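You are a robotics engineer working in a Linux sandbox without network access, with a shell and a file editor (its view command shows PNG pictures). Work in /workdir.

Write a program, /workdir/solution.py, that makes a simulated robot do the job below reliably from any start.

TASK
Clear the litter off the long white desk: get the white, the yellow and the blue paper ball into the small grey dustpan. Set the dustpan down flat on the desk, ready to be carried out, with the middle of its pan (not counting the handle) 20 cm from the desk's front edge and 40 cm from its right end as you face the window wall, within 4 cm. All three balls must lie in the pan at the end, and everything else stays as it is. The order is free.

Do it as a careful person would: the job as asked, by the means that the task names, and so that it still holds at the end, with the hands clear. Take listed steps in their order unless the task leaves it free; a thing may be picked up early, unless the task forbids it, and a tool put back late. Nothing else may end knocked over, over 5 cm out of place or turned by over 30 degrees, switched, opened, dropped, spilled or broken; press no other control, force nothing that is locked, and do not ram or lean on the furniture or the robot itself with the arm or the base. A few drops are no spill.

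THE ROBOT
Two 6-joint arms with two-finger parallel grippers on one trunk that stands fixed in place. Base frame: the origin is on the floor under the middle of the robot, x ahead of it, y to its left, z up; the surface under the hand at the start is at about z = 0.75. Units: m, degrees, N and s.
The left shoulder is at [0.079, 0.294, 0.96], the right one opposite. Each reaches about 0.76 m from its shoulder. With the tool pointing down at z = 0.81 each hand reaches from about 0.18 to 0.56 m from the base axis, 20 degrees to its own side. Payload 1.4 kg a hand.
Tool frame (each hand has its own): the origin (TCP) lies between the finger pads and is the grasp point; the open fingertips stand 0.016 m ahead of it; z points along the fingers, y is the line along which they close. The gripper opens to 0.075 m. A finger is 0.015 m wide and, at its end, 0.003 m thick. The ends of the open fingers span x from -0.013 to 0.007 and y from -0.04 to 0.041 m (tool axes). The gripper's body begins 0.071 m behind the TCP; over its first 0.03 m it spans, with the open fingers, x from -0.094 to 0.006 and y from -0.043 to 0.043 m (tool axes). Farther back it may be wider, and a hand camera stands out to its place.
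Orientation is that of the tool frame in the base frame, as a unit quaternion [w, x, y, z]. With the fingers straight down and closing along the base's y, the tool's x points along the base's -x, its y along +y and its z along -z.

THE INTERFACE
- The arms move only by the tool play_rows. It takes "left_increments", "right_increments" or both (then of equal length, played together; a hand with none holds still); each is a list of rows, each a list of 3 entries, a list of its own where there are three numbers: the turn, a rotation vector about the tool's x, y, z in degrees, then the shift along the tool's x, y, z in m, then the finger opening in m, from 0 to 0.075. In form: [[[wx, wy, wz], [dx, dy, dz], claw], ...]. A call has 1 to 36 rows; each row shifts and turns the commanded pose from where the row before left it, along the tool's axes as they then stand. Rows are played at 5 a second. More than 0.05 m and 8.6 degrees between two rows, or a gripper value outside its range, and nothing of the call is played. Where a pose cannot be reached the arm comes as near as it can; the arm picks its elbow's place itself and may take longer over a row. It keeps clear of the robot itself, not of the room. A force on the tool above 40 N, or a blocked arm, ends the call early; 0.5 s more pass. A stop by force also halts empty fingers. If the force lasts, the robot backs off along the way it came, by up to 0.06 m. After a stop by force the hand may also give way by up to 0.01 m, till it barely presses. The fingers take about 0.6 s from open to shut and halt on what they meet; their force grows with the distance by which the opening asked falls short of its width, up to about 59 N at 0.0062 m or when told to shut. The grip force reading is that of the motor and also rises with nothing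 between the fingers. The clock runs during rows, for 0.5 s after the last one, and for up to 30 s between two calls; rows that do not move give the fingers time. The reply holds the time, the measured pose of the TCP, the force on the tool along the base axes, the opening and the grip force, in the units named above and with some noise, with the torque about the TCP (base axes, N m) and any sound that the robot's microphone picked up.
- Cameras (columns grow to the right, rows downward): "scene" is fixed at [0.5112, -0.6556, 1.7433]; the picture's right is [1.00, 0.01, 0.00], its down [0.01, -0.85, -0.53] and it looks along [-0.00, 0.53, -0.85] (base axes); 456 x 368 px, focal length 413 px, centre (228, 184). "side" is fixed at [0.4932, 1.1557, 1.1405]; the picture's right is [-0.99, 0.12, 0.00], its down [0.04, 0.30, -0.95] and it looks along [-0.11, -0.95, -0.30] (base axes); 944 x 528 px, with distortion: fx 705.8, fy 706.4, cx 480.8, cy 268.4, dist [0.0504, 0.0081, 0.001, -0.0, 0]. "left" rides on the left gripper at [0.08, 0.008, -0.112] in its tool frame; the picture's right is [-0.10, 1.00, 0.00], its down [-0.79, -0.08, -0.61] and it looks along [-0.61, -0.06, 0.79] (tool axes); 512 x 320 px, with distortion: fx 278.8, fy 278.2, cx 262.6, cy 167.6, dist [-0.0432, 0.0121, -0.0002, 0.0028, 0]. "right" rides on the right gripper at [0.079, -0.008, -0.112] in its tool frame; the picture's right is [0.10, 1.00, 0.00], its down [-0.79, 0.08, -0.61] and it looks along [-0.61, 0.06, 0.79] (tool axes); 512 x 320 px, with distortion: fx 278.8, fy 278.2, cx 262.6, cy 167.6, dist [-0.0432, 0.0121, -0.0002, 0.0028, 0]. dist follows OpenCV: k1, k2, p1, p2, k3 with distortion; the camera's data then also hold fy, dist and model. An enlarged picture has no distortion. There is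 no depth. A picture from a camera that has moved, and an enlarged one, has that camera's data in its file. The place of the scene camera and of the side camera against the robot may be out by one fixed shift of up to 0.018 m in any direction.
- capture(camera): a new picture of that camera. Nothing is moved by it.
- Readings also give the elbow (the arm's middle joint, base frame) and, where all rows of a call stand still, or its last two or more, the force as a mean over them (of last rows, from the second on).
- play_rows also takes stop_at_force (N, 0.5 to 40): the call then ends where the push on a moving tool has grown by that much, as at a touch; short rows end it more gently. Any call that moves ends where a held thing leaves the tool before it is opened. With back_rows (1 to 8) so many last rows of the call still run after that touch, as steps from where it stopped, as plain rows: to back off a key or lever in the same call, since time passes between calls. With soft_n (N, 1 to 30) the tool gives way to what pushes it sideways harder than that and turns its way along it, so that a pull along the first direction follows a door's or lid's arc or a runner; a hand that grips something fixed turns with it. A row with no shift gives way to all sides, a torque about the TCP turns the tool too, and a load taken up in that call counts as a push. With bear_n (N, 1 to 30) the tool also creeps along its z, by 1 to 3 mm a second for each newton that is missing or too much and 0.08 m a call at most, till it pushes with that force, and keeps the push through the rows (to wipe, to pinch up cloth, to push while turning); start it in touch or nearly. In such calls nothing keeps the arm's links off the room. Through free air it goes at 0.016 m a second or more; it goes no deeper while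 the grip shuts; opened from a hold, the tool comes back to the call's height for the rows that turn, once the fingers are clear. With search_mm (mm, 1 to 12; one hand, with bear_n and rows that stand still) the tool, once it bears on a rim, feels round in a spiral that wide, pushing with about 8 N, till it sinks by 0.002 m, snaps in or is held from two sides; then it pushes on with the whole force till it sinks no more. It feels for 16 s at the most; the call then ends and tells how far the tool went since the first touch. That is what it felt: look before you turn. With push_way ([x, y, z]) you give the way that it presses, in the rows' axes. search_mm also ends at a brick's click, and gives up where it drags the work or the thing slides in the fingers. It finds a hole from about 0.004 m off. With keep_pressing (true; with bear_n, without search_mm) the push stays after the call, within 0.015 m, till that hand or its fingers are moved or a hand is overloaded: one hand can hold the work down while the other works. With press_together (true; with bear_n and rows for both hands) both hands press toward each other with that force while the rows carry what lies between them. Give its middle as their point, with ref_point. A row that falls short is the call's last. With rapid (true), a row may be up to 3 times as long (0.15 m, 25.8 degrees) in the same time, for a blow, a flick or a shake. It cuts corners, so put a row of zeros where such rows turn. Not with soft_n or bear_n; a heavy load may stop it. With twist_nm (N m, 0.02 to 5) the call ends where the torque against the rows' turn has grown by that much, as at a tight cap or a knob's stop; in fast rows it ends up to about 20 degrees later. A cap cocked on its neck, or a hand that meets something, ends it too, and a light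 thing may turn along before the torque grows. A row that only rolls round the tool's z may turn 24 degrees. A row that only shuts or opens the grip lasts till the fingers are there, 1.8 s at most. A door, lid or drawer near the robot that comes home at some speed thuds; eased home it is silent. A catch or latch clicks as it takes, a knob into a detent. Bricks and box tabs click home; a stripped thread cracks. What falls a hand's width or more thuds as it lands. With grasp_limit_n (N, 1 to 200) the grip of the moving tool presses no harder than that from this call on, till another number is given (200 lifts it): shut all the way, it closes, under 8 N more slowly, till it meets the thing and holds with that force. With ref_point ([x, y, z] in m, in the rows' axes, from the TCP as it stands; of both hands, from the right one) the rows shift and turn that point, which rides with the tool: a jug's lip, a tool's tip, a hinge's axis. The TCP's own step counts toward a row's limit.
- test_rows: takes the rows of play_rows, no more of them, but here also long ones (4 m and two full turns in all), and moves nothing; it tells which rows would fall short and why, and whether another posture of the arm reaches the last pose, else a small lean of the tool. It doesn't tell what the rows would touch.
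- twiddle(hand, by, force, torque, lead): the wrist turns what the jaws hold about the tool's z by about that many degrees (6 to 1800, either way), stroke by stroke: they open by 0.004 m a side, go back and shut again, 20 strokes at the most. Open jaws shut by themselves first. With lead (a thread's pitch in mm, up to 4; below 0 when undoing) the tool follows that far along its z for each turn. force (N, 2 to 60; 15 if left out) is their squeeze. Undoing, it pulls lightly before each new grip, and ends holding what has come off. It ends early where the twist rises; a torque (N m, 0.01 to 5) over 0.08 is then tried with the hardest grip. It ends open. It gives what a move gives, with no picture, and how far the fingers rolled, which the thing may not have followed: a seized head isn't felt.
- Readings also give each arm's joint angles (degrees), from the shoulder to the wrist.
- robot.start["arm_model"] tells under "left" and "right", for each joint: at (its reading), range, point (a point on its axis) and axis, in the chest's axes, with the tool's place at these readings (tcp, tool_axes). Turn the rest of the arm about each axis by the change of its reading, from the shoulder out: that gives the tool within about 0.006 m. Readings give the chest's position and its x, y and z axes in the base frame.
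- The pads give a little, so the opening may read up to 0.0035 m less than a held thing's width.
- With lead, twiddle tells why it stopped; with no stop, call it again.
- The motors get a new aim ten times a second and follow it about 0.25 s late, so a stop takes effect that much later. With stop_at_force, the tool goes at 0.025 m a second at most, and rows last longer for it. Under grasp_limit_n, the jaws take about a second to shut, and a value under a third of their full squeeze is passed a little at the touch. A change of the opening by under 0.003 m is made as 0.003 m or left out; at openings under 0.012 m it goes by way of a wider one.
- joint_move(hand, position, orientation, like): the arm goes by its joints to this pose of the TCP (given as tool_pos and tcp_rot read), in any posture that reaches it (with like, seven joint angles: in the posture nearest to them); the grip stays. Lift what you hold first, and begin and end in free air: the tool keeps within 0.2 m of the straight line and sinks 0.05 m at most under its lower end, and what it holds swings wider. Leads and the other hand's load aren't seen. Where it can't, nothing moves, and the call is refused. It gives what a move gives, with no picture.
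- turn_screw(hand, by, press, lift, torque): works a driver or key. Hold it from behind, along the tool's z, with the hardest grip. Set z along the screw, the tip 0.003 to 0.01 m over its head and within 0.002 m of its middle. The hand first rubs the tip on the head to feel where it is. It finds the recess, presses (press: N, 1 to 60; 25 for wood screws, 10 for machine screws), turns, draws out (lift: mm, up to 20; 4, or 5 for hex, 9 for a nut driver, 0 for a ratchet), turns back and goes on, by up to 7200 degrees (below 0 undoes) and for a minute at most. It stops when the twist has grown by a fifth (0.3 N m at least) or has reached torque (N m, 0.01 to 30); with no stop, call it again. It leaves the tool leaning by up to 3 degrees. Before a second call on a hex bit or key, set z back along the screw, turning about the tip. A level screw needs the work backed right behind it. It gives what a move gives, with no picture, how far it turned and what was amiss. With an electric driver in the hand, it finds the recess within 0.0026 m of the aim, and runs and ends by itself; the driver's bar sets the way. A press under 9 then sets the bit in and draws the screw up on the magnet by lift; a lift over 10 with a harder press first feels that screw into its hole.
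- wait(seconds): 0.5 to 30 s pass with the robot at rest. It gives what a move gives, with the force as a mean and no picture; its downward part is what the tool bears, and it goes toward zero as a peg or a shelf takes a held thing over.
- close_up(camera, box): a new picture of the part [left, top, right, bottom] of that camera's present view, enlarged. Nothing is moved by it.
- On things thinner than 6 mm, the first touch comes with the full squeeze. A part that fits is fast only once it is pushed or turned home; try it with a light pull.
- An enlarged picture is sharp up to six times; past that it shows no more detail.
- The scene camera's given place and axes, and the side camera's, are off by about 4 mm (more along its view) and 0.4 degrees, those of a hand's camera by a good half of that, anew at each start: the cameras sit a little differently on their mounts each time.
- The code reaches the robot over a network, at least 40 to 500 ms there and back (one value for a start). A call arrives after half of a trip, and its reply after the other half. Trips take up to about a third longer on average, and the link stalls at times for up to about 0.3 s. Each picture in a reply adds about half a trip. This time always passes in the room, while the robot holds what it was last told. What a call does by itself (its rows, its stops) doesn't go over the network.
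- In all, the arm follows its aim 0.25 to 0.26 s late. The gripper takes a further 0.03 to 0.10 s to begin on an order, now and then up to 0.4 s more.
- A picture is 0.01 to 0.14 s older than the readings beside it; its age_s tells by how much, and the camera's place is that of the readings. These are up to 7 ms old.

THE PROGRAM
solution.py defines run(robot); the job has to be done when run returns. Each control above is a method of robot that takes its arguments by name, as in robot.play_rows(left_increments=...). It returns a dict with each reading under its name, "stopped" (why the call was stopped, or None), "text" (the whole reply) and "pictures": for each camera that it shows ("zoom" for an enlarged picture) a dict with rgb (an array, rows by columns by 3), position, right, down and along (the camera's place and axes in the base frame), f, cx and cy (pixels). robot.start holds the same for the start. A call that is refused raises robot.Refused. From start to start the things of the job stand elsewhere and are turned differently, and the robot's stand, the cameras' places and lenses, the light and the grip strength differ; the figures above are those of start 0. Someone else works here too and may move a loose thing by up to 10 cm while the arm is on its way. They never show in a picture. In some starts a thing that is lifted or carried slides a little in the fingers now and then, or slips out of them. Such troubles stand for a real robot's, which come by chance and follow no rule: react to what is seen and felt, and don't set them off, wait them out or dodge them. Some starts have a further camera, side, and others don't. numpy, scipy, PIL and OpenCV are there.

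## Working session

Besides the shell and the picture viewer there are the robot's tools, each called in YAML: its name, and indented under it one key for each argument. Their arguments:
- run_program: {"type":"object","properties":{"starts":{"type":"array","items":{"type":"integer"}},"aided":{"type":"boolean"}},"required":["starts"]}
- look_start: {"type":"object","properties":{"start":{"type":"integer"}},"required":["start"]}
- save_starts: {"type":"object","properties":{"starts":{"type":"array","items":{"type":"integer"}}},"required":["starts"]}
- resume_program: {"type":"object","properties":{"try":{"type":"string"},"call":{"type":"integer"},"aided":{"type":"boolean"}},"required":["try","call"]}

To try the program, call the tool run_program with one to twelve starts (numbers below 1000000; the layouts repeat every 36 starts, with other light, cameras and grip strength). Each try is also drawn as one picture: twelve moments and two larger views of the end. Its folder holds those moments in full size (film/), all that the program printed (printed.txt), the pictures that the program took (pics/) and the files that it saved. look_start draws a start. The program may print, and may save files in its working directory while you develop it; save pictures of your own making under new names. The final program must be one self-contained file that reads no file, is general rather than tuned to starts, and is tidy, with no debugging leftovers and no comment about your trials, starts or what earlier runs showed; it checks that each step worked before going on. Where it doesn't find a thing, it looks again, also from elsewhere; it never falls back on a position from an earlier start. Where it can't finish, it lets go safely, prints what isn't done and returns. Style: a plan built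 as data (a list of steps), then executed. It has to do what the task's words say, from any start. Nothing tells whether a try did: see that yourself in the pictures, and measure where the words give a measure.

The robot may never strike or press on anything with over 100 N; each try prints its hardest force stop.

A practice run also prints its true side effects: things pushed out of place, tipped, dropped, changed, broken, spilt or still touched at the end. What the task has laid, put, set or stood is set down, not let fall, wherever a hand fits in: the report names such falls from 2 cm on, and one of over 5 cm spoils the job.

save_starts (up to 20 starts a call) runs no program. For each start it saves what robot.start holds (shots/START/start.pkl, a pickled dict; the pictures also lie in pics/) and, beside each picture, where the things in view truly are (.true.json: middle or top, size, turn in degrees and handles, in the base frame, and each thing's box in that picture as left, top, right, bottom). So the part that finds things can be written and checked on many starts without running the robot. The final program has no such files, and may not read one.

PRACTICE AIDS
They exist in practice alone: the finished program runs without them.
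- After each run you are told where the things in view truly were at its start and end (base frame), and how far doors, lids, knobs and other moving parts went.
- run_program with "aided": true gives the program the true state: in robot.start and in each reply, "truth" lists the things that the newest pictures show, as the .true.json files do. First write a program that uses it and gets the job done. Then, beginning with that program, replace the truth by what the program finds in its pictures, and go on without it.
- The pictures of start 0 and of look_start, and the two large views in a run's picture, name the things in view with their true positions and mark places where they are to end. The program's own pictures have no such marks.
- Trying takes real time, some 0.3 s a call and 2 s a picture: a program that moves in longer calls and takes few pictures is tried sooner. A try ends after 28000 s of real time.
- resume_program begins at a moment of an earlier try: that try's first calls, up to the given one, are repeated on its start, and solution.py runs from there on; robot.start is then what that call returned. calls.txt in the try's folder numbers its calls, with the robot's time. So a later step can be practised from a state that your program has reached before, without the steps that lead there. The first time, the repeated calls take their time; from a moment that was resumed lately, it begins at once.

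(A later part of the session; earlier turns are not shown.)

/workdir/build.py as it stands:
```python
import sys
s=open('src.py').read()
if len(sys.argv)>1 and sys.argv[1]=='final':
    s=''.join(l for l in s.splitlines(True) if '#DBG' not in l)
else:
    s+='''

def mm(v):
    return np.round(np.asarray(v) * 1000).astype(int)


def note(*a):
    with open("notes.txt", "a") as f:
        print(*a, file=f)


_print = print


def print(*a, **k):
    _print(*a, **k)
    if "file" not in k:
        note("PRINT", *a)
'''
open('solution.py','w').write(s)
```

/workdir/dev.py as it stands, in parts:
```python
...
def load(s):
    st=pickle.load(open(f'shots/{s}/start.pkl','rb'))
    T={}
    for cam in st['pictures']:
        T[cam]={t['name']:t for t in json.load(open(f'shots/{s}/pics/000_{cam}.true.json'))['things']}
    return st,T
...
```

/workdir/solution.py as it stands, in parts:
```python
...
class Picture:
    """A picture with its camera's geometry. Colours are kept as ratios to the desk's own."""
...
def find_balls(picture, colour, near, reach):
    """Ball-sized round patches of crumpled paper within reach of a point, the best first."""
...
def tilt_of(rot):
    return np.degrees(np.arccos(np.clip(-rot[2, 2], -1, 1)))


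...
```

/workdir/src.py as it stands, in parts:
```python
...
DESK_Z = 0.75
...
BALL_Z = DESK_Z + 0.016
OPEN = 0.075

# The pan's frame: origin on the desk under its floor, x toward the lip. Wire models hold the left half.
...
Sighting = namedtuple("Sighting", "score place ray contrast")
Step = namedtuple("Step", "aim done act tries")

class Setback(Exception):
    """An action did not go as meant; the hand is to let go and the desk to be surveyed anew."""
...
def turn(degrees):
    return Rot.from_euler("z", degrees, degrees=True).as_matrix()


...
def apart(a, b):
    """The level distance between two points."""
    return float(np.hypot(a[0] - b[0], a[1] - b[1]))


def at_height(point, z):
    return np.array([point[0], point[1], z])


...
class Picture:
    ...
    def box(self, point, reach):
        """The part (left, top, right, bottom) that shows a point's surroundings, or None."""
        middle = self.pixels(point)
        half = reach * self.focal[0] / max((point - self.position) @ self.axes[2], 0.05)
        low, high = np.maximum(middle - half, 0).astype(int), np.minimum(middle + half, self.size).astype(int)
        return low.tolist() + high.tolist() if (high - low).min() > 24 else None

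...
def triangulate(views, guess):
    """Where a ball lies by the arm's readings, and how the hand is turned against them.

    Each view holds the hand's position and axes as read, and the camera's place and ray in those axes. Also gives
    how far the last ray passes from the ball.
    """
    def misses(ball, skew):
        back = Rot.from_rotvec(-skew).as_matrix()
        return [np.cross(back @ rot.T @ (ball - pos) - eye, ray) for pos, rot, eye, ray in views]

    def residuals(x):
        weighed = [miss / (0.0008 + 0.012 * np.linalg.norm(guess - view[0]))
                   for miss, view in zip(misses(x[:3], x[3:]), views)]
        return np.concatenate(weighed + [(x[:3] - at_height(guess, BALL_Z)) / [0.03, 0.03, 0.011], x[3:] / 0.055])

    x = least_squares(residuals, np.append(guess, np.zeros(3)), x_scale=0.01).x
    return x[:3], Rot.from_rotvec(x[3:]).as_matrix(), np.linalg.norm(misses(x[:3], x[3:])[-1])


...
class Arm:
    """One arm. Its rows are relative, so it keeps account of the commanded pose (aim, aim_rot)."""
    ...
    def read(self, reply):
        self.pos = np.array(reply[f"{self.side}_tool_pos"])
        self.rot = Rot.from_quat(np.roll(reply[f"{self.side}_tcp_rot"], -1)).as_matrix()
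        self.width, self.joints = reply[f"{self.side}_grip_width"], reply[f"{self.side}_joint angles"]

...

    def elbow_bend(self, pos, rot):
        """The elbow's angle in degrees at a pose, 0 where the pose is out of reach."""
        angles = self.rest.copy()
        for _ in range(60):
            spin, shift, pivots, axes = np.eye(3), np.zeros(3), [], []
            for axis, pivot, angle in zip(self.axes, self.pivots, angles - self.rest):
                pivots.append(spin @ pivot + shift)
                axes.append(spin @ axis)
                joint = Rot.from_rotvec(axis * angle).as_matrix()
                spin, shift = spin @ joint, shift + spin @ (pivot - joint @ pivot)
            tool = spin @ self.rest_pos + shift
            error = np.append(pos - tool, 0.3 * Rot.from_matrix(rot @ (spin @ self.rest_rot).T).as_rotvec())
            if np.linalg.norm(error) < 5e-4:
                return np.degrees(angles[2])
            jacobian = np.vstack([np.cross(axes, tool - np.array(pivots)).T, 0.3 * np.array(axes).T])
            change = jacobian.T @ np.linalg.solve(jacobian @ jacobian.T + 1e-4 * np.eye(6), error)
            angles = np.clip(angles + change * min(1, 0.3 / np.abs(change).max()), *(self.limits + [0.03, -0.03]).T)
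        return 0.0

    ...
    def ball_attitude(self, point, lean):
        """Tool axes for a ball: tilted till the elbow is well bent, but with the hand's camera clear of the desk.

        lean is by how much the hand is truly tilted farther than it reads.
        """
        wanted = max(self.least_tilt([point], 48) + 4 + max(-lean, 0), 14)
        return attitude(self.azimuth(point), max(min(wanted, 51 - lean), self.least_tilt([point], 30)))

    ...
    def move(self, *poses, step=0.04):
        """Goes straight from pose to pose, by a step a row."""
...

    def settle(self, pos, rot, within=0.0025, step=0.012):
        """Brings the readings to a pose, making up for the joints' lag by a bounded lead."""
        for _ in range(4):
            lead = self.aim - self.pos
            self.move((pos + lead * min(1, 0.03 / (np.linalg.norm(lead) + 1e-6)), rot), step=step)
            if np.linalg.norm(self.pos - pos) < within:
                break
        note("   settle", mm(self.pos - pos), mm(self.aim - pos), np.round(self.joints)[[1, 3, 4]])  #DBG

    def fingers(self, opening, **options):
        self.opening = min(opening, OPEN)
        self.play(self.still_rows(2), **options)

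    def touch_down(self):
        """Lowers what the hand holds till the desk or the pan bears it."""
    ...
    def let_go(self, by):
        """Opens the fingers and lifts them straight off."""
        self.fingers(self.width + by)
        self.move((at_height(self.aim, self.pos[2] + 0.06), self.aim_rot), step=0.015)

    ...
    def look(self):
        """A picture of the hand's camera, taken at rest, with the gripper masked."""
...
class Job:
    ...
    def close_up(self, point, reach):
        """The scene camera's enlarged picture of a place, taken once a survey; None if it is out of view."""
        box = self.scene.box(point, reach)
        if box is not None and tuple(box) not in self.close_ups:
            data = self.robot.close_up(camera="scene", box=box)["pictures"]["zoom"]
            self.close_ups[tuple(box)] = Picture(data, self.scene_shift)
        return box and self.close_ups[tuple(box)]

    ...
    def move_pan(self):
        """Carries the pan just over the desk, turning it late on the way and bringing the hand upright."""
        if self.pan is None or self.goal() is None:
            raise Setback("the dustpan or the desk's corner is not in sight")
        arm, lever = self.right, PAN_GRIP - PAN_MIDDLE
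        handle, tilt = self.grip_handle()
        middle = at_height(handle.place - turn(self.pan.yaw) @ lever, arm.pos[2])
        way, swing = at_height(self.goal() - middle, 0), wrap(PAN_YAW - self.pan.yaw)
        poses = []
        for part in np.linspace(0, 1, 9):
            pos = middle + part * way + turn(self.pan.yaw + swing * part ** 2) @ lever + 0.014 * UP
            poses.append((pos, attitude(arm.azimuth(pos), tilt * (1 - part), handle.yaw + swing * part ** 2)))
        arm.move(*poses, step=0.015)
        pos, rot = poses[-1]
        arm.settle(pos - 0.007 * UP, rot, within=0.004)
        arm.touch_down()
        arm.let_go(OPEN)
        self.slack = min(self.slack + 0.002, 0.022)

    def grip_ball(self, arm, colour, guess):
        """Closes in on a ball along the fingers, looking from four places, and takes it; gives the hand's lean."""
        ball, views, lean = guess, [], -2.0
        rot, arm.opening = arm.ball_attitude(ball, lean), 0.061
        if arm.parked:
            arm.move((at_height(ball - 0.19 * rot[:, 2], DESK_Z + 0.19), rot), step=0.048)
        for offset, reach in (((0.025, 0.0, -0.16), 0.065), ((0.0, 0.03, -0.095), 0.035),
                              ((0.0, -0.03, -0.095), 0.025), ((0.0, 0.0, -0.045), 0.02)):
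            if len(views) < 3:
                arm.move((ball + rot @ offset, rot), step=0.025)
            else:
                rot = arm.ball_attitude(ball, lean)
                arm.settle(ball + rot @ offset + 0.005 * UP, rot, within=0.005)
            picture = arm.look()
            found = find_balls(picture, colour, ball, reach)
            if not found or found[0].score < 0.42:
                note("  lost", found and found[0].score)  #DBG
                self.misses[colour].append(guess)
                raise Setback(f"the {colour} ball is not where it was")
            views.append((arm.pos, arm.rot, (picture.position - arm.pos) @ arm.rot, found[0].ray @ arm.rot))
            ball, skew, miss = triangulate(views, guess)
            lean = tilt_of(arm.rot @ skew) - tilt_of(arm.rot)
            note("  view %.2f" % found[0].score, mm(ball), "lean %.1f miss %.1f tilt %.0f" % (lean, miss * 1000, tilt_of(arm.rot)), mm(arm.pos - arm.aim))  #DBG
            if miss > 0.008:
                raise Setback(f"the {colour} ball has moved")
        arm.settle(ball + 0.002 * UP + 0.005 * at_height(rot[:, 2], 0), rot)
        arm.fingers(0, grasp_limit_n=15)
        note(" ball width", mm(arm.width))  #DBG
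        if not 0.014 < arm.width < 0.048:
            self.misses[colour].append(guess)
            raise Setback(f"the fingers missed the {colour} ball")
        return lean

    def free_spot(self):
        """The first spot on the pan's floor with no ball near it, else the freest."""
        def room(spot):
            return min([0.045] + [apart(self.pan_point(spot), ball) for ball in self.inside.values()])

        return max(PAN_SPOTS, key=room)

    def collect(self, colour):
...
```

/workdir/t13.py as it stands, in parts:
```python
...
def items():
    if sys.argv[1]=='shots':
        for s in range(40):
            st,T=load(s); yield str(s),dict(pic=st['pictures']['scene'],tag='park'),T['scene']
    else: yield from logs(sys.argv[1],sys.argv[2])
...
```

run_program:
  starts: [28,0,6,32]
  aided: true

```text
start 28: the program ran to its end; ended at 100 s after 83 calls; force stops 0; side effects: none; picture: runs/015_start28/film.png
truly, at the start (base frame, m): white paper ball middle [0.532, 0.23, 0.766], turned 133.0 degrees; dustpan top [0.488, -0.175, 0.755], turned -13.0 degrees; yellow paper ball middle [0.586, 0.089, 0.766], turned -79.0 degrees; blue paper ball middle [0.7, 0.119, 0.766], turned 113.0 degrees; small dustpan middle [0.451, -0.167, 0.782], turned -13.0 degrees; long desk top top [0.57, 0.03, 0.75], turned -90.0 degrees; yellow dust cloth middle [0.565, 0.415, 0.751], its own corners [[0.461, 0.504, 0.751], [0.474, 0.317, 0.751], [0.66, 0.335, 0.758], [0.649, 0.519, 0.751]], 96% lying open; spray cleaner trigger middle [0.696, 0.378, 0.975], turned to -0.0 degrees (shut 0.0, open 20.0)
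truly, at the end (base frame, m): white paper ball middle [0.532, 0.23, 0.766], turned 133.0 degrees; dustpan top [0.488, -0.175, 0.755], turned -13.0 degrees; yellow paper ball middle [0.586, 0.089, 0.766], turned -79.0 degrees; blue paper ball middle [0.7, 0.119, 0.766], turned 113.0 degrees; small dustpan middle [0.451, -0.167, 0.782], turned -13.0 degrees; long desk top top [0.57, 0.03, 0.75], turned -90.0 degrees; sponge middle [0.66, 0.26, 0.766]; water bottle middle [0.79, 0.23, 0.856], turned -90.0 degrees; hand brush middle [0.785, -0.03, 0.789], turned 82.0 degrees; spray cleaner middle [0.73, 0.365, 0.885], turned -20.0 degrees; lid middle [0.79, 0.23, 0.96], turned -90.0 degrees; yellow dust cloth middle [0.565, 0.415, 0.751], its own corners [[0.461, 0.504, 0.751], [0.474, 0.317, 0.751], [0.66, 0.335, 0.758], [0.649, 0.519, 0.751]], 96% lying open; tumbler middle [0.85, 0.31, 0.796], turned -90.0 degrees; spray cleaner trigger middle [0.696, 0.378, 0.975], turned to -0.0 degrees (shut 0.0, open 20.0); desk lamp middle [0.88, 0.02, 0.948], turned 180.0 degrees; blue chest top drawer middle [0.65, 0.422, 0.534], slid to 0.0 (shut 0.0, open 0.28)
truly, parts that move: spray cleaner trigger turns from 0 (shut) to 20 (open) degrees: -0 at the start, -0 to -0 on the way, -0 at the end; blue chest top drawer slides from 0 (shut) to 280 (open) mm: 0 at the start, 0 to 0 on the way, 0 at the end

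start 0: the program ran to its end; ended at 77 s after 83 calls; force stops 0; side effects: none; picture: runs/015_start0/film.png
truly, at the start (base frame, m): white paper ball middle [0.48, 0.173, 0.766], turned 51.0 degrees; dustpan top [0.549, -0.102, 0.755], turned 6.0 degrees; yellow paper ball middle [0.611, 0.077, 0.766], turned -23.0 degrees; blue paper ball middle [0.628, 0.182, 0.766], turned 180.0 degrees; small dustpan middle [0.511, -0.106, 0.782], turned 6.0 degrees; long desk top top [0.57, 0.08, 0.75], turned -90.0 degrees; sponge middle [0.66, 0.31, 0.766]; yellow dust cloth middle [0.565, 0.465, 0.751], its own corners [[0.461, 0.554, 0.751], [0.474, 0.367, 0.751], [0.66, 0.385, 0.758], [0.649, 0.569, 0.751]], 96% lying open; spray cleaner trigger middle [0.696, 0.427, 0.975], turned to -0.0 degrees (shut 0.0, open 20.0)
truly, at the end (base frame, m): white paper ball middle [0.48, 0.173, 0.766], turned 51.0 degrees; dustpan top [0.549, -0.102, 0.755], turned 6.0 degrees; yellow paper ball middle [0.611, 0.077, 0.766], turned -23.0 degrees; blue paper ball middle [0.628, 0.182, 0.766], turned 180.0 degrees; small dustpan middle [0.511, -0.106, 0.782], turned 6.0 degrees; long desk top top [0.57, 0.08, 0.75], turned -90.0 degrees; hand brush middle [0.785, 0.02, 0.789], turned 82.0 degrees; sponge middle [0.66, 0.31, 0.766]; water bottle middle [0.79, 0.28, 0.856], turned -90.0 degrees; lid middle [0.79, 0.28, 0.96], turned -90.0 degrees; desk lamp middle [0.88, 0.07, 0.948], turned 180.0 degrees; spray cleaner middle [0.73, 0.415, 0.885], turned -20.0 degrees; yellow dust cloth middle [0.565, 0.465, 0.751], its own corners [[0.461, 0.554, 0.751], [0.474, 0.367, 0.751], [0.66, 0.385, 0.758], [0.649, 0.569, 0.751]], 96% lying open; spray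 cleaner trigger middle [0.696, 0.427, 0.975], turned to -0.0 degrees (shut 0.0, open 20.0); tumbler middle [0.85, 0.36, 0.796], turned -90.0 degrees; desk lamp cord middle [0.943, -0.114, 0.837]
truly, parts that move: spray cleaner trigger turns from 0 (shut) to 20 (open) degrees: -0 at the start, -0 to -0 on the way, -0 at the end

start 6: the program ran to its end; ended at 72 s after 83 calls; force stops 0; side effects: none; picture: runs/015_start6/film.png
truly, at the start (base frame, m): white paper ball middle [0.549, 0.049, 0.766], turned 116.0 degrees; dustpan top [0.552, -0.181, 0.755], turned 94.0 degrees; yellow paper ball middle [0.667, 0.023, 0.766], turned -116.0 degrees; blue paper ball middle [0.69, 0.101, 0.766], turned -65.0 degrees; small dustpan middle [0.555, -0.219, 0.782], turned 94.0 degrees; long desk top top [0.57, -0.02, 0.75], turned -90.0 degrees; sponge middle [0.66, 0.21, 0.766]; yellow dust cloth middle [0.565, 0.365, 0.751], its own corners [[0.461, 0.454, 0.751], [0.474, 0.267, 0.751], [0.66, 0.285, 0.758], [0.649, 0.469, 0.751]], 96% lying open; spray cleaner trigger middle [0.696, 0.327, 0.975], turned to -0.0 degrees (shut 0.0, open 20.0)
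truly, at the end (base frame, m): white paper ball middle [0.527, 0.049, 0.766], turned 153.0 degrees; dustpan top [0.552, -0.181, 0.755], turned 94.0 degrees; yellow paper ball middle [0.667, 0.023, 0.766], turned -116.0 degrees; blue paper ball middle [0.69, 0.101, 0.766], turned -65.0 degrees; small dustpan middle [0.555, -0.219, 0.782], turned 94.0 degrees; long desk top top [0.57, -0.02, 0.75], turned -90.0 degrees; sponge middle [0.66, 0.21, 0.766]; hand brush middle [0.785, -0.08, 0.789], turned 82.0 degrees; water bottle middle [0.79, 0.18, 0.856], turned -90.0 degrees; lid middle [0.79, 0.18, 0.96], turned -90.0 degrees; spray cleaner middle [0.73, 0.315, 0.885], turned -20.0 degrees; yellow dust cloth middle [0.565, 0.365, 0.751], its own corners [[0.461, 0.454, 0.751], [0.474, 0.267, 0.751], [0.66, 0.285, 0.758], [0.649, 0.469, 0.751]], 96% lying open; desk lamp middle [0.88, -0.03, 0.948], turned 180.0 degrees; tumbler middle [0.85, 0.26, 0.796], turned -90.0 degrees; spray cleaner trigger middle [0.696, 0.327, 0.975], turned to -0.0 degrees (shut 0.0, open 20.0); desk lamp cord middle [0.943, -0.214, 0.837]
truly, parts that move: spray cleaner trigger turns from 0 (shut) to 20 (open) degrees: -0 at the start, -0 to -0 on the way, -0 at the end

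start 32: the program ran to its end; ended at 72 s after 83 calls; force stops 0; side effects: none; picture: runs/015_start32/film.png
truly, at the start (base frame, m): white paper ball middle [0.587, 0.207, 0.766], turned 41.0 degrees; dustpan top [0.66, -0.142, 0.755], turned 90.0 degrees; yellow paper ball middle [0.656, 0.034, 0.766], turned 12.0 degrees; blue paper ball middle [0.721, 0.141, 0.766], turned -40.0 degrees; small dustpan middle [0.66, -0.18, 0.782], turned 90.0 degrees; long desk top top [0.62, 0.03, 0.75], turned -90.0 degrees; yellow dust cloth middle [0.615, 0.415, 0.751], its own corners [[0.511, 0.504, 0.751], [0.524, 0.317, 0.751], [0.71, 0.335, 0.758], [0.699, 0.519, 0.751]], 96% lying open
truly, at the end (base frame, m): white paper ball middle [0.587, 0.207, 0.766], turned 41.0 degrees; dustpan top [0.66, -0.142, 0.755], turned 90.0 degrees; yellow paper ball middle [0.656, 0.034, 0.766], turned 12.0 degrees; blue paper ball middle [0.721, 0.141, 0.766], turned -40.0 degrees; small dustpan middle [0.66, -0.18, 0.782], turned 90.0 degrees; long desk top top [0.62, 0.03, 0.75], turned -90.0 degrees; sponge middle [0.71, 0.26, 0.766]; water bottle middle [0.84, 0.23, 0.856], turned -90.0 degrees; lid middle [0.84, 0.23, 0.96], turned -90.0 degrees; hand brush middle [0.835, -0.03, 0.789], turned 82.0 degrees; spray cleaner middle [0.78, 0.365, 0.885], turned -20.0 degrees; yellow dust cloth middle [0.615, 0.415, 0.751], its own corners [[0.511, 0.504, 0.751], [0.524, 0.317, 0.751], [0.71, 0.335, 0.758], [0.699, 0.519, 0.751]], 96% lying open; spray cleaner trigger middle [0.746, 0.377, 0.975], turned to -0.0 degrees (shut 0.0, open 20.0); tumbler middle [0.9, 0.31, 0.796], turned -90.0 degrees; desk lamp middle [0.93, 0.02, 0.948], turned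 180.0 degrees; small desk bin middle [0.91, 0.48, 0.82], turned -90.0 degrees
truly, parts that move: spray cleaner trigger turns from 0 (shut) to 20 (open) degrees: -0 at the start, -0 to -0 on the way, -0 at the end
```

```bash
cd /workdir; python build.py; cp solution.py lib.py; cat > t22.py <<'E'
import pickle,sys,numpy as np
from lib import *
np.set_printoptions(precision=1,suppress=True,linewidth=170)
for s in sys.argv[1:]:
    L=pickle.load(open(f'runs/015_start{s}/log.pkl','rb'))
    print('start',s,L[0]['colour'],'tilt',round(tilt_of(L[0]['rot'])))
    for e in L:
        p=Picture(e['pic']); b=e['balls'][e['colour']]
        f=find_balls(p,e['colour'],b,0.05)
        if not f: print(e['tag'],'none');continue
        d=b-p.position; dist=np.linalg.norm(d)
        err=(f[0].ray*dist-d)
        ex=err@p.axes.T
        print('%5s'%e['tag'],'d %.0f'%(dist*1000),'err mm (right,down)',ex[:2]*1000,'deg',np.degrees(ex[:2]/dist),'q',np.array(e['joints'])[[0,1,3,4,5,6]],'lag',(e['pos']-e['aim'])@e['rot']*1000)
E
python t22.py 28 0 6 32
```

```text
start 28 blue tilt 53
   y0 d 230 err mm (right,down) [-6.  19.5] deg [-1.5  4.9] q [ 15.6  44.9  92.3 -10.2  90.5   0.2] lag [ 0.4  2.9 -3.7]
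  y20 d 231 err mm (right,down) [-1.6 17.6] deg [-0.4  4.4] q [ 14.   44.9  92.3 -10.3  88.9  -1. ] lag [-1.  -3.9 -3.8]
  y40 d 233 err mm (right,down) [-0.4 15.9] deg [-0.1  3.9] q [ 11.5  45.2  91.9 -10.4  87.1  -2.5] lag [-1.5 -2.7 -3.1]
  y30 d 231 err mm (right,down) [-3.9 16.6] deg [-1.   4.1] q [ 12.1  45.2  91.7 -10.4  87.4  -2.3] lag [-2.4  2.5 -2.8]
  y20 d 229 err mm (right,down) [-4.2 17.5] deg [-1.   4.4] q [ 13.5  45.3  91.6 -10.3  88.3  -1.7] lag [-2.6 -0.7 -1.7]
   y0 d 226 err mm (right,down) [-5.8 19.2] deg [-1.5  4.9] q [ 15.9  45.4  91.4 -10.2  90.1  -0.3] lag [-3.4 -0.6 -1.5]
 y-20 d 227 err mm (right,down) [-7.  21.3] deg [-1.8  5.4] q [ 18.1  45.4  91.2 -10.1  92.    1.1] lag [-3.5  1.3 -1.3]
 y-40 d 229 err mm (right,down) [-7.7 22.3] deg [-1.9  5.6] q [20.5 45.5 91.1 -9.9 93.8  2.5] lag [-3.1  1.7 -1.9]
 y-30 d 228 err mm (right,down) [-4.1 21.8] deg [-1.   5.5] q [ 19.8  45.5  91.2 -10.   93.3   2.3] lag [-2.7 -2.8 -1.8]
 y-20 d 227 err mm (right,down) [-4.  21.2] deg [-1.   5.4] q [ 18.4  45.5  91.2 -10.1  92.4   1.7] lag [-3.1 -1.3 -1.5]
   y0 d 226 err mm (right,down) [-2.8 19. ] deg [-0.7  4.8] q [ 16.   45.4  91.4 -10.2  90.4   0.3] lag [-3.1 -1.3 -1.3]
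 x-20 d 220 err mm (right,down) [-1.5 18. ] deg [-0.4  4.7] q [15.9 45.5 86.5 -5.9 90.4  0.2] lag [-5.7 -0.4 -2.5]
 x-40 d 217 err mm (right,down) [-0.5 18. ] deg [-0.1  4.8] q [15.9 46.4 80.7 -0.7 90.3  0.2] lag [-5.7 -0.7 -3.1]
 x-20 d 220 err mm (right,down) [-2.  19.1] deg [-0.5  5. ] q [15.9 46.6 85.5 -4.4 90.4  0.2] lag [ 1.4 -0.3  1.2]
   x0 d 226 err mm (right,down) [-3.9 20.2] deg [-1.   5.1] q [15.9 46.7 90.8 -9.3 90.4  0.3] lag [ 7.7 -0.8  3.8]
  x20 d 235 err mm (right,down) [-4.9 20.3] deg [-1.2  4.9] q [ 15.8  46.5  95.6 -14.   90.2   0.2] lag [7.4 0.9 3.5]
   x0 d 228 err mm (right,down) [-4.4 19.8] deg [-1.1  5. ] q [ 15.8  46.3  92.  -10.6  90.2   0.1] lag [8.3 0.7 2.4]
 z-30 d 253 err mm (right,down) [-2.  21.5] deg [-0.4  4.9] q [ 15.8  40.2  98.  -10.3  90.2   0.2] lag [6.  0.5 4.4]
 z-60 d 283 err mm (right,down) [ 0.2 22.8] deg [0.  4.6] q [ 15.8  33.6 104.5 -10.   90.2   0.1] lag [6.5 0.7 3.9]
 z-30 d 258 err mm (right,down) [-1.9 21.1] deg [-0.4  4.7] q [ 15.8  38.5  99.  -10.4  90.2   0.1] lag [-0.4  0.8 -2.9]
   z0 d 227 err mm (right,down) [-4.2 18.7] deg [-1.1  4.7] q [ 15.8  44.9  91.8 -10.4  90.2   0.1] lag [-5.1 -0.1 -3.1]
  z25 d 203 err mm (right,down) [-6.4 17.2] deg [-1.8  4.9] q [15.9 50.8 84.7 -9.1 90.2  0.1] lag [-5.5 -0.2 -2.1]
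  z50 d 180 err mm (right,down) [-7.4 15.6] deg [-2.4  5. ] q [15.7 56.5 77.  -7.2 90.1  0. ] lag [-6.5  0.7 -2.8]
  z25 d 205 err mm (right,down) [-8.1 18.7] deg [-2.3  5.2] q [15.9 52.4 84.1 -7.9 90.2  0.1] lag [10.5 -0.2  3.9]
   z0 d 227 err mm (right,down) [-5.1 19.8] deg [-1.3  5. ] q [15.9 46.6 90.7 -9.2 90.2  0.1] lag [6.9 0.  3.7]
start 0 yellow tilt 38
   y0 d 231 err mm (right,down) [-1.9 -5.8] deg [-0.5 -1.5] q [22.  38.9 88.9 14.6 90.1  0.2] lag [ 2.9  1.  -3.8]
  y20 d 231 err mm (right,down) [-0.3 -6.1] deg [-0.1 -1.5] q [19.8 39.  88.5 14.6 88.8 -1.7] lag [ 1.2 -1.1 -3.4]
  y40 d 234 err mm (right,down) [-1.  -6.4] deg [-0.3 -1.6] q [17.3 39.2 88.2 14.6 87.3 -3.6] lag [ 0.5 -0.9 -3.9]
  y30 d 232 err mm (right,down) [-2.9 -6. ] deg [-0.7 -1.5] q [18.2 39.2 88.1 14.6 87.6 -3.1] lag [-0.1  0.7 -3.4]
  y20 d 230 err mm (right,down) [-2.4 -5.8] deg [-0.6 -1.4] q [19.5 39.2 88.2 14.6 88.2 -2.3] lag [-0.5  0.2 -3.3]
   y0 d 229 err mm (right,down) [-2.3 -5.5] deg [-0.6 -1.4] q [22.  39.2 88.2 14.5 89.7 -0.3] lag [-0.6  0.  -2.9]
 y-20 d 229 err mm (right,down) [-2.  -4.9] deg [-0.5 -1.2] q [24.5 39.2 88.2 14.5 91.3  1.7] lag [-0.4 -1.  -3.2]
 y-40 d 232 err mm (right,down) [-1.5 -4.8] deg [-0.4 -1.2] q [27.  39.2 88.1 14.6 92.8  3.6] lag [ 0.1 -0.6 -3.7]
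 y-30 d 230 err mm (right,down) [ 0.6 -5.3] deg [ 0.1 -1.3] q [26.  39.3 88.1 14.5 92.5  3.1] lag [-0.4 -2.  -3. ]
 y-20 d 229 err mm (right,down) [ 0.2 -5.1] deg [ 0.  -1.3] q [24.7 39.3 88.1 14.5 91.8  2.2] lag [-0.7 -1.1 -2.8]
   y0 d 228 err mm (right,down) [-0.6 -5.7] deg [-0.1 -1.4] q [22.2 39.3 88.1 14.5 90.4  0.3] lag [-0.7 -0.8 -2.4]
 x-20 d 223 err mm (right,down) [ 1.2 -5.1] deg [ 0.3 -1.3] q [22.2 41.  81.8 18.5 90.3  0.3] lag [-1.9 -0.6 -4.3]
 x-40 d 218 err mm (right,down) [ 2.7 -1.6] deg [ 0.7 -0.4] q [22.2 43.9 74.1 23.3 90.3  0.2] lag [-1.9 -0.6 -3.7]
 x-20 d 218 err mm (right,down) [ 0.5 -4.8] deg [ 0.1 -1.3] q [22.2 43.1 80.8 19.3 90.3  0.2] lag [ 8.4 -0.5  6.5]
   x0 d 224 err mm (right,down) [-0.1 -5.1] deg [-0.  -1.3] q [22.2 40.6 87.6 14.6 90.3  0.2] lag [ 5.2 -0.4  4.6]
  x20 d 233 err mm (right,down) [-1.1 -6.2] deg [-0.3 -1.5] q [22.2 38.6 94.2 10.1 90.3  0.2] lag [ 5.4 -0.3  3.9]
   x0 d 228 err mm (right,down) [-0.3 -5.9] deg [-0.1 -1.5] q [22.2 38.7 88.6 13.6 90.3  0.2] lag [-4.8 -0.5 -4.2]
 z-30 d 251 err mm (right,down) [-1.4 -5. ] deg [-0.3 -1.1] q [22.2 34.5 91.8 15.7 90.3  0.2] lag [ 1.5 -0.9  4.2]
 z-60 d 279 err mm (right,down) [-2.2 -5.7] deg [-0.4 -1.2] q [22.1 28.8 95.2 17.8 90.3  0.2] lag [ 0.8 -0.   4.7]
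 z-30 d 258 err mm (right,down) [-1.5 -5.4] deg [-0.3 -1.2] q [22.1 33.2 92.9 16.3 90.3  0.2] lag [ 3.8 -0.3 -2.7]
   z0 d 230 err mm (right,down) [-0.7 -5.9] deg [-0.2 -1.5] q [22.1 39.  88.6 14.6 90.3  0.2] lag [ 1.4 -0.5 -3.4]
  z25 d 207 err mm (right,down) [ 0.6 -5.9] deg [ 0.2 -1.6] q [22.1 44.  84.5 13.7 90.3  0.2] lag [ 1.6 -0.3 -3.9]
  z50 d 184 err mm (right,down) [ 1.2 -6.1] deg [ 0.4 -1.9] q [22.1 49.2 79.8 13.2 90.3  0.2] lag [ 1.  -0.2 -3.7]
  z25 d 201 err mm (right,down) [ 0.6 -5.4] deg [ 0.2 -1.6] q [22.1 45.6 83.7 13.2 90.3  0.2] lag [ 5.  -0.1  5.1]
   z0 d 222 err mm (right,down) [-0.3 -5.5] deg [-0.1 -1.4] q [22.1 40.4 87.6 13.8 90.3  0.2] lag [ 0.4 -0.   4.4]
start 6 yellow tilt 53
   y0 d 229 err mm (right,down) [-7.6 27.3] deg [-1.9  6.8] q [24.4 45.3 91.1 -9.4 90.2  0.2] lag [-2.1  2.2 -3.6]
  y20 d 230 err mm (right,down) [-3.3 27.6] deg [-0.8  6.9] q [22.3 45.3 91.1 -9.5 88.5 -1.1] lag [-2.5 -0.9 -3.9]
  y40 d 232 err mm (right,down) [-2.8 28. ] deg [-0.7  6.9] q [19.8 45.7 90.3 -9.6 86.6 -2.6] lag [-4.3  0.6 -2.4]
  y30 d 230 err mm (right,down) [-5.9 28.7] deg [-1.5  7.1] q [20.7 45.8 90.3 -9.6 86.9 -2.4] lag [-5.1  2.7 -1.9]
  y20 d 227 err mm (right,down) [-6.3 28.6] deg [-1.6  7.2] q [22.  45.8 90.2 -9.5 87.7 -1.8] lag [-5.2  1.1 -1.5]
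   y0 d 226 err mm (right,down) [-7.  27.3] deg [-1.8  6.9] q [24.4 45.8 90.3 -9.4 89.6 -0.4] lag [-3.6  0.8 -1.1]
 y-20 d 226 err mm (right,down) [-7.2 25.9] deg [-1.8  6.6] q [26.7 45.9 90.2 -9.4 91.6  1.1] lag [-3.7  1.  -1.1]
 y-40 d 229 err mm (right,down) [-8.6 24.8] deg [-2.1  6.2] q [29.1 45.9 90.1 -9.2 93.4  2.5] lag [-3.2  1.3 -2.1]
 y-30 d 228 err mm (right,down) [-5.4 24.7] deg [-1.3  6.2] q [28.3 45.9 90.2 -9.3 93.1  2.4] lag [-3.4 -2.  -1.6]
 y-20 d 227 err mm (right,down) [-5.  25.5] deg [-1.3  6.4] q [27.  45.9 90.3 -9.4 92.3  1.8] lag [-3.4 -0.5 -1. ]
   y0 d 226 err mm (right,down) [-4.2 26.6] deg [-1.1  6.7] q [24.7 45.9 90.5 -9.6 90.4  0.4] lag [-2.9 -0.5 -0.9]
 x-20 d 222 err mm (right,down) [-5.6 24.8] deg [-1.5  6.4] q [24.6 45.8 86.2 -5.7 90.3  0.3] lag [-3.4 -0.1 -2.9]
 x-40 d 218 err mm (right,down) [-7.1 23.2] deg [-1.9  6.1] q [24.6 46.6 80.5 -0.9 90.3  0.3] lag [-4.9  0.  -3.6]
 x-20 d 220 err mm (right,down) [-5.6 25.7] deg [-1.5  6.7] q [24.6 46.8 85.  -4.5 90.3  0.3] lag [ 0.3 -0.3  0.3]
   x0 d 226 err mm (right,down) [-3.9 28.2] deg [-1.   7.1] q [24.7 47.  90.2 -9.3 90.4  0.4] lag [ 6.  -0.6  3.6]
  x20 d 236 err mm (right,down) [-2.2 30.6] deg [-0.5  7.4] q [ 24.7  47.   95.1 -13.9  90.4   0.4] lag [10.1 -0.3  4. ]
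   x0 d 228 err mm (right,down) [-3.3 28.6] deg [-0.8  7.2] q [ 24.6  46.8  91.4 -10.5  90.3   0.3] lag [10.8 -0.1  3.3]
 z-30 d 254 err mm (right,down) [-3.7 30.2] deg [-0.8  6.8] q [ 24.6  40.5  97.6 -10.1  90.3   0.3] lag [ 6.8 -0.2  3.8]
 z-60 d 283 err mm (right,down) [-4.  32.2] deg [-0.8  6.5] q [ 24.6  34.  104.1  -9.9  90.4   0.3] lag [ 7.8 -0.1  3.9]
 z-30 d 258 err mm (right,down) [-4.6 28.7] deg [-1.   6.4] q [ 24.6  38.8  98.6 -10.4  90.3   0.3] lag [-0.5  0.  -3.3]
   z0 d 227 err mm (right,down) [-4.2 26.3] deg [-1.1  6.6] q [ 24.6  45.3  91.3 -10.4  90.3   0.3] lag [-4.9  0.2 -3.2]
  z25 d 204 err mm (right,down) [-4.6 25. ] deg [-1.3  7. ] q [24.6 50.8 84.6 -9.3 90.3  0.3] lag [-5.6  0.  -3.5]
  z50 d 180 err mm (right,down) [-4.4 23.5] deg [-1.4  7.5] q [24.5 56.8 76.5 -7.2 90.3  0.3] lag [-6.7  0.5 -3. ]
  z25 d 203 err mm (right,down) [-3.6 27.3] deg [-1.   7.7] q [24.6 52.8 83.4 -8.1 90.3  0.3] lag [ 9.3 -0.2  4.4]
   z0 d 226 err mm (right,down) [-4.4 28.9] deg [-1.1  7.3] q [24.6 47.1 90.3 -9.3 90.3  0.3] lag [ 8.3 -0.5  4. ]
start 32 blue tilt 52
   y0 d 232 err mm (right,down) [  4.6 -20.8] deg [ 1.1 -5.1] q [13.4 47.6 87.  -7.  90.4  0.5] lag [ 2.5  1.9 -4.5]
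  y20 d 231 err mm (right,down) [  7.5 -21.9] deg [ 1.9 -5.4] q [11.4 47.8 86.5 -7.  88.5 -1.1] lag [-0.5 -1.1 -4. ]
  y40 d 232 err mm (right,down) [  6.5 -22.9] deg [ 1.6 -5.6] q [ 9.  48.2 85.8 -7.  86.7 -2.5] lag [-1.4 -0.6 -3. ]
  y30 d 231 err mm (right,down) [  3.7 -22.3] deg [ 0.9 -5.5] q [ 9.7 48.2 85.8 -7.  87.  -2.4] lag [-1.9  3.  -2.4]
  y20 d 229 err mm (right,down) [  4.3 -21.8] deg [ 1.1 -5.4] q [11.1 48.2 85.8 -7.  87.8 -1.8] lag [-2.2  0.6 -1.8]
   y0 d 227 err mm (right,down) [  4.7 -20.5] deg [ 1.2 -5.2] q [13.2 48.2 85.8 -7.  89.5 -0.5] lag [-2.1  2.2 -1.4]
 y-20 d 227 err mm (right,down) [  5.4 -18.9] deg [ 1.4 -4.8] q [15.6 48.3 85.7 -7.  91.3  0.9] lag [-1.9  1.9 -1.7]
 y-40 d 230 err mm (right,down) [  4.7 -17.4] deg [ 1.2 -4.3] q [18.  48.3 85.7 -7.  93.3  2.4] lag [-1.5  1.  -2.5]
 y-30 d 229 err mm (right,down) [  8.1 -17.6] deg [ 2.  -4.4] q [17.4 48.3 85.7 -7.  93.   2.3] lag [-1.8 -4.  -2.1]
 y-20 d 227 err mm (right,down) [  7.6 -18.6] deg [ 1.9 -4.7] q [16.  48.3 85.7 -7.  92.2  1.7] lag [-2.2 -1.  -1.6]
   y0 d 227 err mm (right,down) [  7.7 -20.1] deg [ 1.9 -5.1] q [13.8 48.3 85.7 -7.  90.4  0.4] lag [-2.3 -1.8 -1.4]
 x-20 d 220 err mm (right,down) [  8.3 -15.8] deg [ 2.2 -4.1] q [13.7 48.6 80.7 -3.  90.4  0.3] lag [-5.7 -1.7 -2.2]
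 x-40 d 216 err mm (right,down) [ 8.8 -4.9] deg [ 2.3 -1.3] q [13.7 49.8 74.5  2.  90.4  0.3] lag [-5.7 -1.8 -2.5]
 x-20 d 219 err mm (right,down) [  8.8 -17.9] deg [ 2.3 -4.7] q [13.7 49.4 79.5 -1.8 90.3  0.3] lag [-2.9 -1.3  0.1]
   x0 d 226 err mm (right,down) [  7.2 -20.2] deg [ 1.8 -5.1] q [13.7 49.1 85.4 -6.7 90.3  0.3] lag [ 4.3 -1.1  2.3]
  x20 d 235 err mm (right,down) [  5.7 -21.3] deg [ 1.4 -5.2] q [ 13.7  48.9  90.5 -11.5  90.3   0.3] lag [ 5.5 -1.1  2.4]
   x0 d 225 err mm (right,down) [  7.4 -20.3] deg [ 1.9 -5.2] q [13.7 49.1 85.9 -7.8 90.3  0.3] lag [ 3.6 -0.8  2.7]
 z-30 d 252 err mm (right,down) [  6.6 -21.7] deg [ 1.5 -4.9] q [13.7 42.9 92.9 -8.3 90.3  0.3] lag [ 3.8 -0.7  4.3]
 z-60 d 280 err mm (right,down) [  6.5 -23.2] deg [ 1.3 -4.7] q [13.6 36.2 99.8 -8.7 90.3  0.3] lag [ 2.4 -0.4  3.9]
 z-30 d 257 err mm (right,down) [  7.2 -22. ] deg [ 1.6 -4.9] q [13.6 41.1 94.1 -8.3 90.3  0.2] lag [-1.7 -0.5 -3.4]
   z0 d 228 err mm (right,down) [  7.9 -20.7] deg [ 2.  -5.2] q [13.6 47.6 86.5 -7.5 90.2  0.2] lag [-3.8 -0.3 -3.8]
  z25 d 204 err mm (right,down) [  7.7 -19. ] deg [ 2.2 -5.3] q [13.6 53.5 79.1 -6.1 90.2  0.2] lag [-5.1 -0.7 -3.4]
  z50 d 181 err mm (right,down) [  7.8 -17.7] deg [ 2.5 -5.6] q [13.6 59.5 71.  -4.  90.2  0.2] lag [-4.7 -0.5 -3.7]
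  z25 d 204 err mm (right,down) [  6.9 -18.7] deg [ 1.9 -5.2] q [13.6 55.3 78.2 -5.1 90.2  0.2] lag [ 9.2 -0.1  3.7]
   z0 d 225 err mm (right,down) [  6.7 -20.2] deg [ 1.7 -5.1] q [13.6 49.5 85.3 -6.9 90.2  0.2] lag [ 6.2 -0.3  4.2]
```

```bash
cd /workdir; cat > t23.py <<'E'
import pickle,sys,numpy as np
from lib import *
from dev import load
np.set_printoptions(precision=1,suppress=True,linewidth=170)
class R: pass
for s in sys.argv[1:]:
    L=pickle.load(open(f'runs/015_start{s}/log.pkl','rb'))
    r=R(); r.start=load(int(s))[0]; arm=Arm(r,'left')
    def fk(q):
        spin,shift=np.eye(3),np.zeros(3)
        for axis,pivot,angle in zip(arm.axes,arm.pivots,q-arm.rest):
            j=Rot.from_rotvec(axis*angle).as_matrix(); spin,shift=spin@j,shift+spin@(pivot-j@pivot)
        return spin@arm.rest_pos+shift,spin@arm.rest_rot
    D=[];prev=None;sg=np.zeros(6)
    for e in L:
        q=np.radians(np.array(e['joints'])[[0,1,3,4,5,6]])
        if prev is not None:
            sg=np.where(np.abs(q-prev)>np.radians(0.35),np.sign(q-prev),sg)
        prev=q
        if e['tag'] in('x-40',) or e is L[0]: continue
        p=Picture(e['pic'])
        for c,b in e['balls'].items():
            if c!=e['colour']: continue
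            f=find_balls(p,c,b,0.05)
            if f and f[0].score>0.6: D.append((e,q,sg.copy(),b,(p.position-e['pos'])@e['rot'],f[0].ray@e['rot']))
    print('start',s,len(D),'fk check',(fk(D[0][1])[0]-D[0][0]['pos'])*1000,(fk(D[-1][1])[0]-D[-1][0]['pos'])*1000)
    def resA(x):
        out=[]
        for e,q,sg,b,eye,ray in D:
            rot=e['rot']@Rot.from_rotvec(x[3:6]).as_matrix(); pos=e['pos']+x[:3]
            Z=turn(x[6]*sg[0]*57.3); pos=arm.base+Z@(pos-arm.base); rot=Z@rot
            out.append(np.cross(rot.T@(b-pos)-eye,ray))
        return np.concatenate(out+[x*0.002])*1000
    def poseB(x,e,q,sg):
        p0,r0=fk(q); p1,r1=fk(q+x[:6]+x[6:12]*sg)
        return e['pos']+p1-p0,r1@r0.T@e['rot']
    def resB(x):
        out=[]
        for e,q,sg,b,eye,ray in D:
            pos,rot=poseB(x,e,q,sg)
            out.append(np.cross(rot.T@(b-pos)-eye,ray))
        return np.concatenate(out+[x[:6]*0.005,x[6:]*0.05])*1000
    a=least_squares(resA,np.zeros(7),x_scale=0.01); b=least_squares(resB,np.zeros(12),x_scale=0.01)
    n=len(D)*2
    print(' A rms %.2f'%np.sqrt(2*a.cost/n),'off',a.x[:3]*1000,'skew',np.degrees(a.x[3:6]),'bl %.2f'%np.degrees(a.x[6]))
    e,q,sg=D[-3][:3]; pos,rot=poseB(b.x,e,q,sg*0)
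    print(' B rms %.2f'%np.sqrt(2*b.cost/n),'dq',np.degrees(b.x[:6]),'bl',np.degrees(b.x[6:])*10,'off',(pos-e['pos'])*1000,'skew',Rot.from_matrix(e['rot'].T@rot).as_rotvec(degrees=True))
E
python t23.py 28 0 6 32
```

```text
start 28 23 fk check [-0.4 -0.1 -0.5] [ 0.  -0.6  0.7]
 A rms 0.66 off [ -5.4  17.5 -11.8] skew [ 5.2  4.  -3.5] bl 0.12
 B rms 0.58 dq [-2.6  1.4 -3.3  6.9 -4.9  2.3] bl [-1.1 -0.1  0.4 -0.3  0.1  0.8] off [ -5.2  14.5 -11.4] skew [ 2.7  5.  -4.2]
start 0 23 fk check [-0.4 -0.3  0.1] [-0.1  0.1  0.3]
 A rms 0.33 off [ 3.8 -4.5  3.7] skew [-2.   0.  -2.1] bl 0.09
 B rms 0.26 dq [ 0.6  0.8 -3.   2.8  1.9  2.8] bl [-1.1 -0.   0.1 -0.1 -0.6  0.2] off [ 2.9 -3.7  4.9] skew [-1.6  0.5 -2.3]
start 6 23 fk check [-0.2  0.2 -0.3] [ 0.   0.3 -0.1]
 A rms 0.79 off [  1.6   8.  -18.8] skew [-0.7  5.3  2.8] bl 0.12
 B rms 0.51 dq [-0.4  4.3 -9.7 13.4  0.6 -2.8] bl [-1.1 -0.3  0.5  0.   0.1 -2.1] off [ -1.5   9.6 -17.1] skew [-0.8  8.   2.6]
start 32 23 fk check [-0.3 -0.1 -0.3] [-0.2  0.   0.5]
 A rms 0.61 off [-0.5 -7.2 14.1] skew [-0.1 -4.3 -3.6] bl 0.11
 B rms 0.56 dq [  0.4  -3.2   8.9 -12.5   0.1   3.5] bl [-1.3  0.   0.7  1.  -0.2  1.8] off [-1.7 -6.5 12. ] skew [ 0.4 -6.8 -3.4]
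```

```bash
cd /workdir; cp src.py src_v1.py; python - <<'E'
s=open('src.py').read()
a=s.index("    def grip_ball(self"); b=s.index("    def free_spot(self")
s=s[:a]+'''    def grip_ball(self, arm, colour, guess):
        """Closes in on a ball along the fingers and takes it; gives the hand's lean.

        The ball's distance comes from two views between which only the shoulder swings, and always the same way,
        so that the play in the joints drops out.
        """
        views = []

        def sight(expected, reach, spread):
            picture = arm.look()
            found = find_balls(picture, colour, expected, reach)
            if not found or found[0].score < 0.42:
                note("  lost", found and found[0].score)  #DBG
                self.misses[colour].append(guess)
                raise Setback(f"the {colour} ball is not where it was")
            eye = (picture.position - arm.pos) @ arm.rot
            views.append(View(arm.pos, arm.rot, eye, found[0].ray @ arm.rot, spread))
            ball, skew, miss = triangulate(views, guess)
            lean = tilt_of(arm.rot @ skew) - tilt_of(arm.rot)
            note("  view %.2f" % found[0].score, mm(ball), "lean %.1f miss %.1f tilt %.0f" % (lean, miss * 1000, tilt_of(arm.rot)), "lag", mm(arm.pos - arm.aim), "in hand", mm((ball - arm.pos) @ arm.rot @ skew))  #DBG
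            keep("view", colour=colour, n=len(views), guess=guess, view=tuple(views[-1]), joints=arm.joints, ball=ball, skew=skew)  #DBG
            if miss > 0.008:
                raise Setback(f"the {colour} ball has moved")
            return ball, lean

        rot, arm.opening = arm.ball_attitude(guess, 0), 0.061
        over = [(at_height(guess - 0.19 * rot[:, 2], DESK_Z + 0.19), rot)] if arm.parked else []
        arm.move(*over, (guess + rot @ [0.02, 0, -0.16], rot))
        ball, lean = sight(guess, 0.065, 0.002)
        pos = ball + rot @ [-0.008, 0, -0.09]
        arm.move(arm.swung(pos, rot, 0.085), arm.swung(pos, rot, 0.07), step=0.025)
        sight(ball, 0.04, 0.0008)
        arm.move(arm.swung(pos, rot, 0.035), (pos, rot), step=0.025)
        ball, lean = sight(ball, 0.03, 0.0008)
        rot = arm.ball_attitude(ball, lean)
        arm.settle(ball - rot @ (BALL_IN_HAND + [0.003, 0, 0.04]), rot, within=0.005)
        ball, lean = sight(ball, 0.02, 0.001)
        arm.settle(ball - rot @ BALL_IN_HAND, rot, within=0.003, tries=2)
        sight(ball, 0.02, 0.001)  #DBG
        keep("grasp", colour=colour, pos=arm.pos, rot=arm.rot, width=arm.width, zoom=self.robot.close_up(camera="scene", box=self.scene.box(ball, 0.1)))  #DBG
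        arm.fingers(0, grasp_limit_n=15)
        note(" ball width", mm(arm.width))  #DBG
        if not 0.014 < arm.width < 0.048:
            raise Setback(f"the fingers missed the {colour} ball")
        return lean

'''+s[b:]
s=s.replace('''    Each view holds the hand's position and axes as read, and the camera's place and ray in those axes. Also gives
    how far the last ray passes from the ball.
''','''    Each view holds the hand's position and axes as read, the camera's place and ray in those axes, and how far
    that ray may be off. Also gives how far the last ray passes from the ball.
''')
s=s.replace('''        return [np.cross(back @ rot.T @ (ball - pos) - eye, ray) for pos, rot, eye, ray in views]''','''        return [np.cross(back @ view.rot.T @ (ball - view.pos) - view.eye, view.ray) for view in views]''')
s=s.replace('''        weighed = [miss / (0.0008 + 0.012 * np.linalg.norm(guess - view[0]))
                   for miss, view in zip(misses(x[:3], x[3:]), views)]
''','''        weighed = [miss / view.spread for miss, view in zip(misses(x[:3], x[3:]), views)]
''')
s=s.replace('''Step = namedtuple''','''View = namedtuple("View", "pos rot eye ray spread")
Step = namedtuple''')
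s=s.replace('''OPEN = 0.075
''','''BALL_IN_HAND = np.array([-0.003, 0.0, 0.004])
OPEN = 0.075
''')
s=s.replace('''    def settle(self, pos, rot, within=0.0025, step=0.012):''','''    def settle(self, pos, rot, within, step=0.012, tries=4):''').replace('''        for _ in range(4):
            lead =''','''        for _ in range(tries):
            lead =''')
s=s.replace('''    def elbow_bend(self''','''    def swung(self, pos, rot, by):
        """A pose carried that far toward the other arm by the shoulder's swing alone."""
        swing = turn(-self.outward * np.degrees(by / apart(pos, self.base)))
        return self.base + swing @ (pos - self.base), swing @ rot

    def elbow_bend(self''')
s=s.replace('''        arm.touch_down()
        arm.let_go(0.016)
''','''        arm.touch_down()
        keep("release", colour=colour, pos=arm.pos, zoom=self.robot.capture(camera=arm.side))  #DBG
        arm.let_go(0.016)
''')
open('src.py','w').write(s)
b=open('build.py').read()
b=b.replace('''_print = print
''','''def keep(tag, **k):
    import pickle
    if "zoom" in k:
        r = k.pop("zoom")
        k["pic"] = list(r["pictures"].values())[0]
        k["truth"] = {t["name"]: t for t in r.get("truth", [])}
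        t = k["truth"].get(k.get("colour", "") + " paper ball")
        if t:
            note("   TRUE", tag, mm(t["centre"]), "read", mm(k["pos"]))
    with open("keep.pkl", "ab") as f:
        pickle.dump(dict(k, tag=tag), f)


_print = print
''')
open('build.py','w').write(b)
E
python build.py; python -c "import solution"
```

```text
(no output)
```

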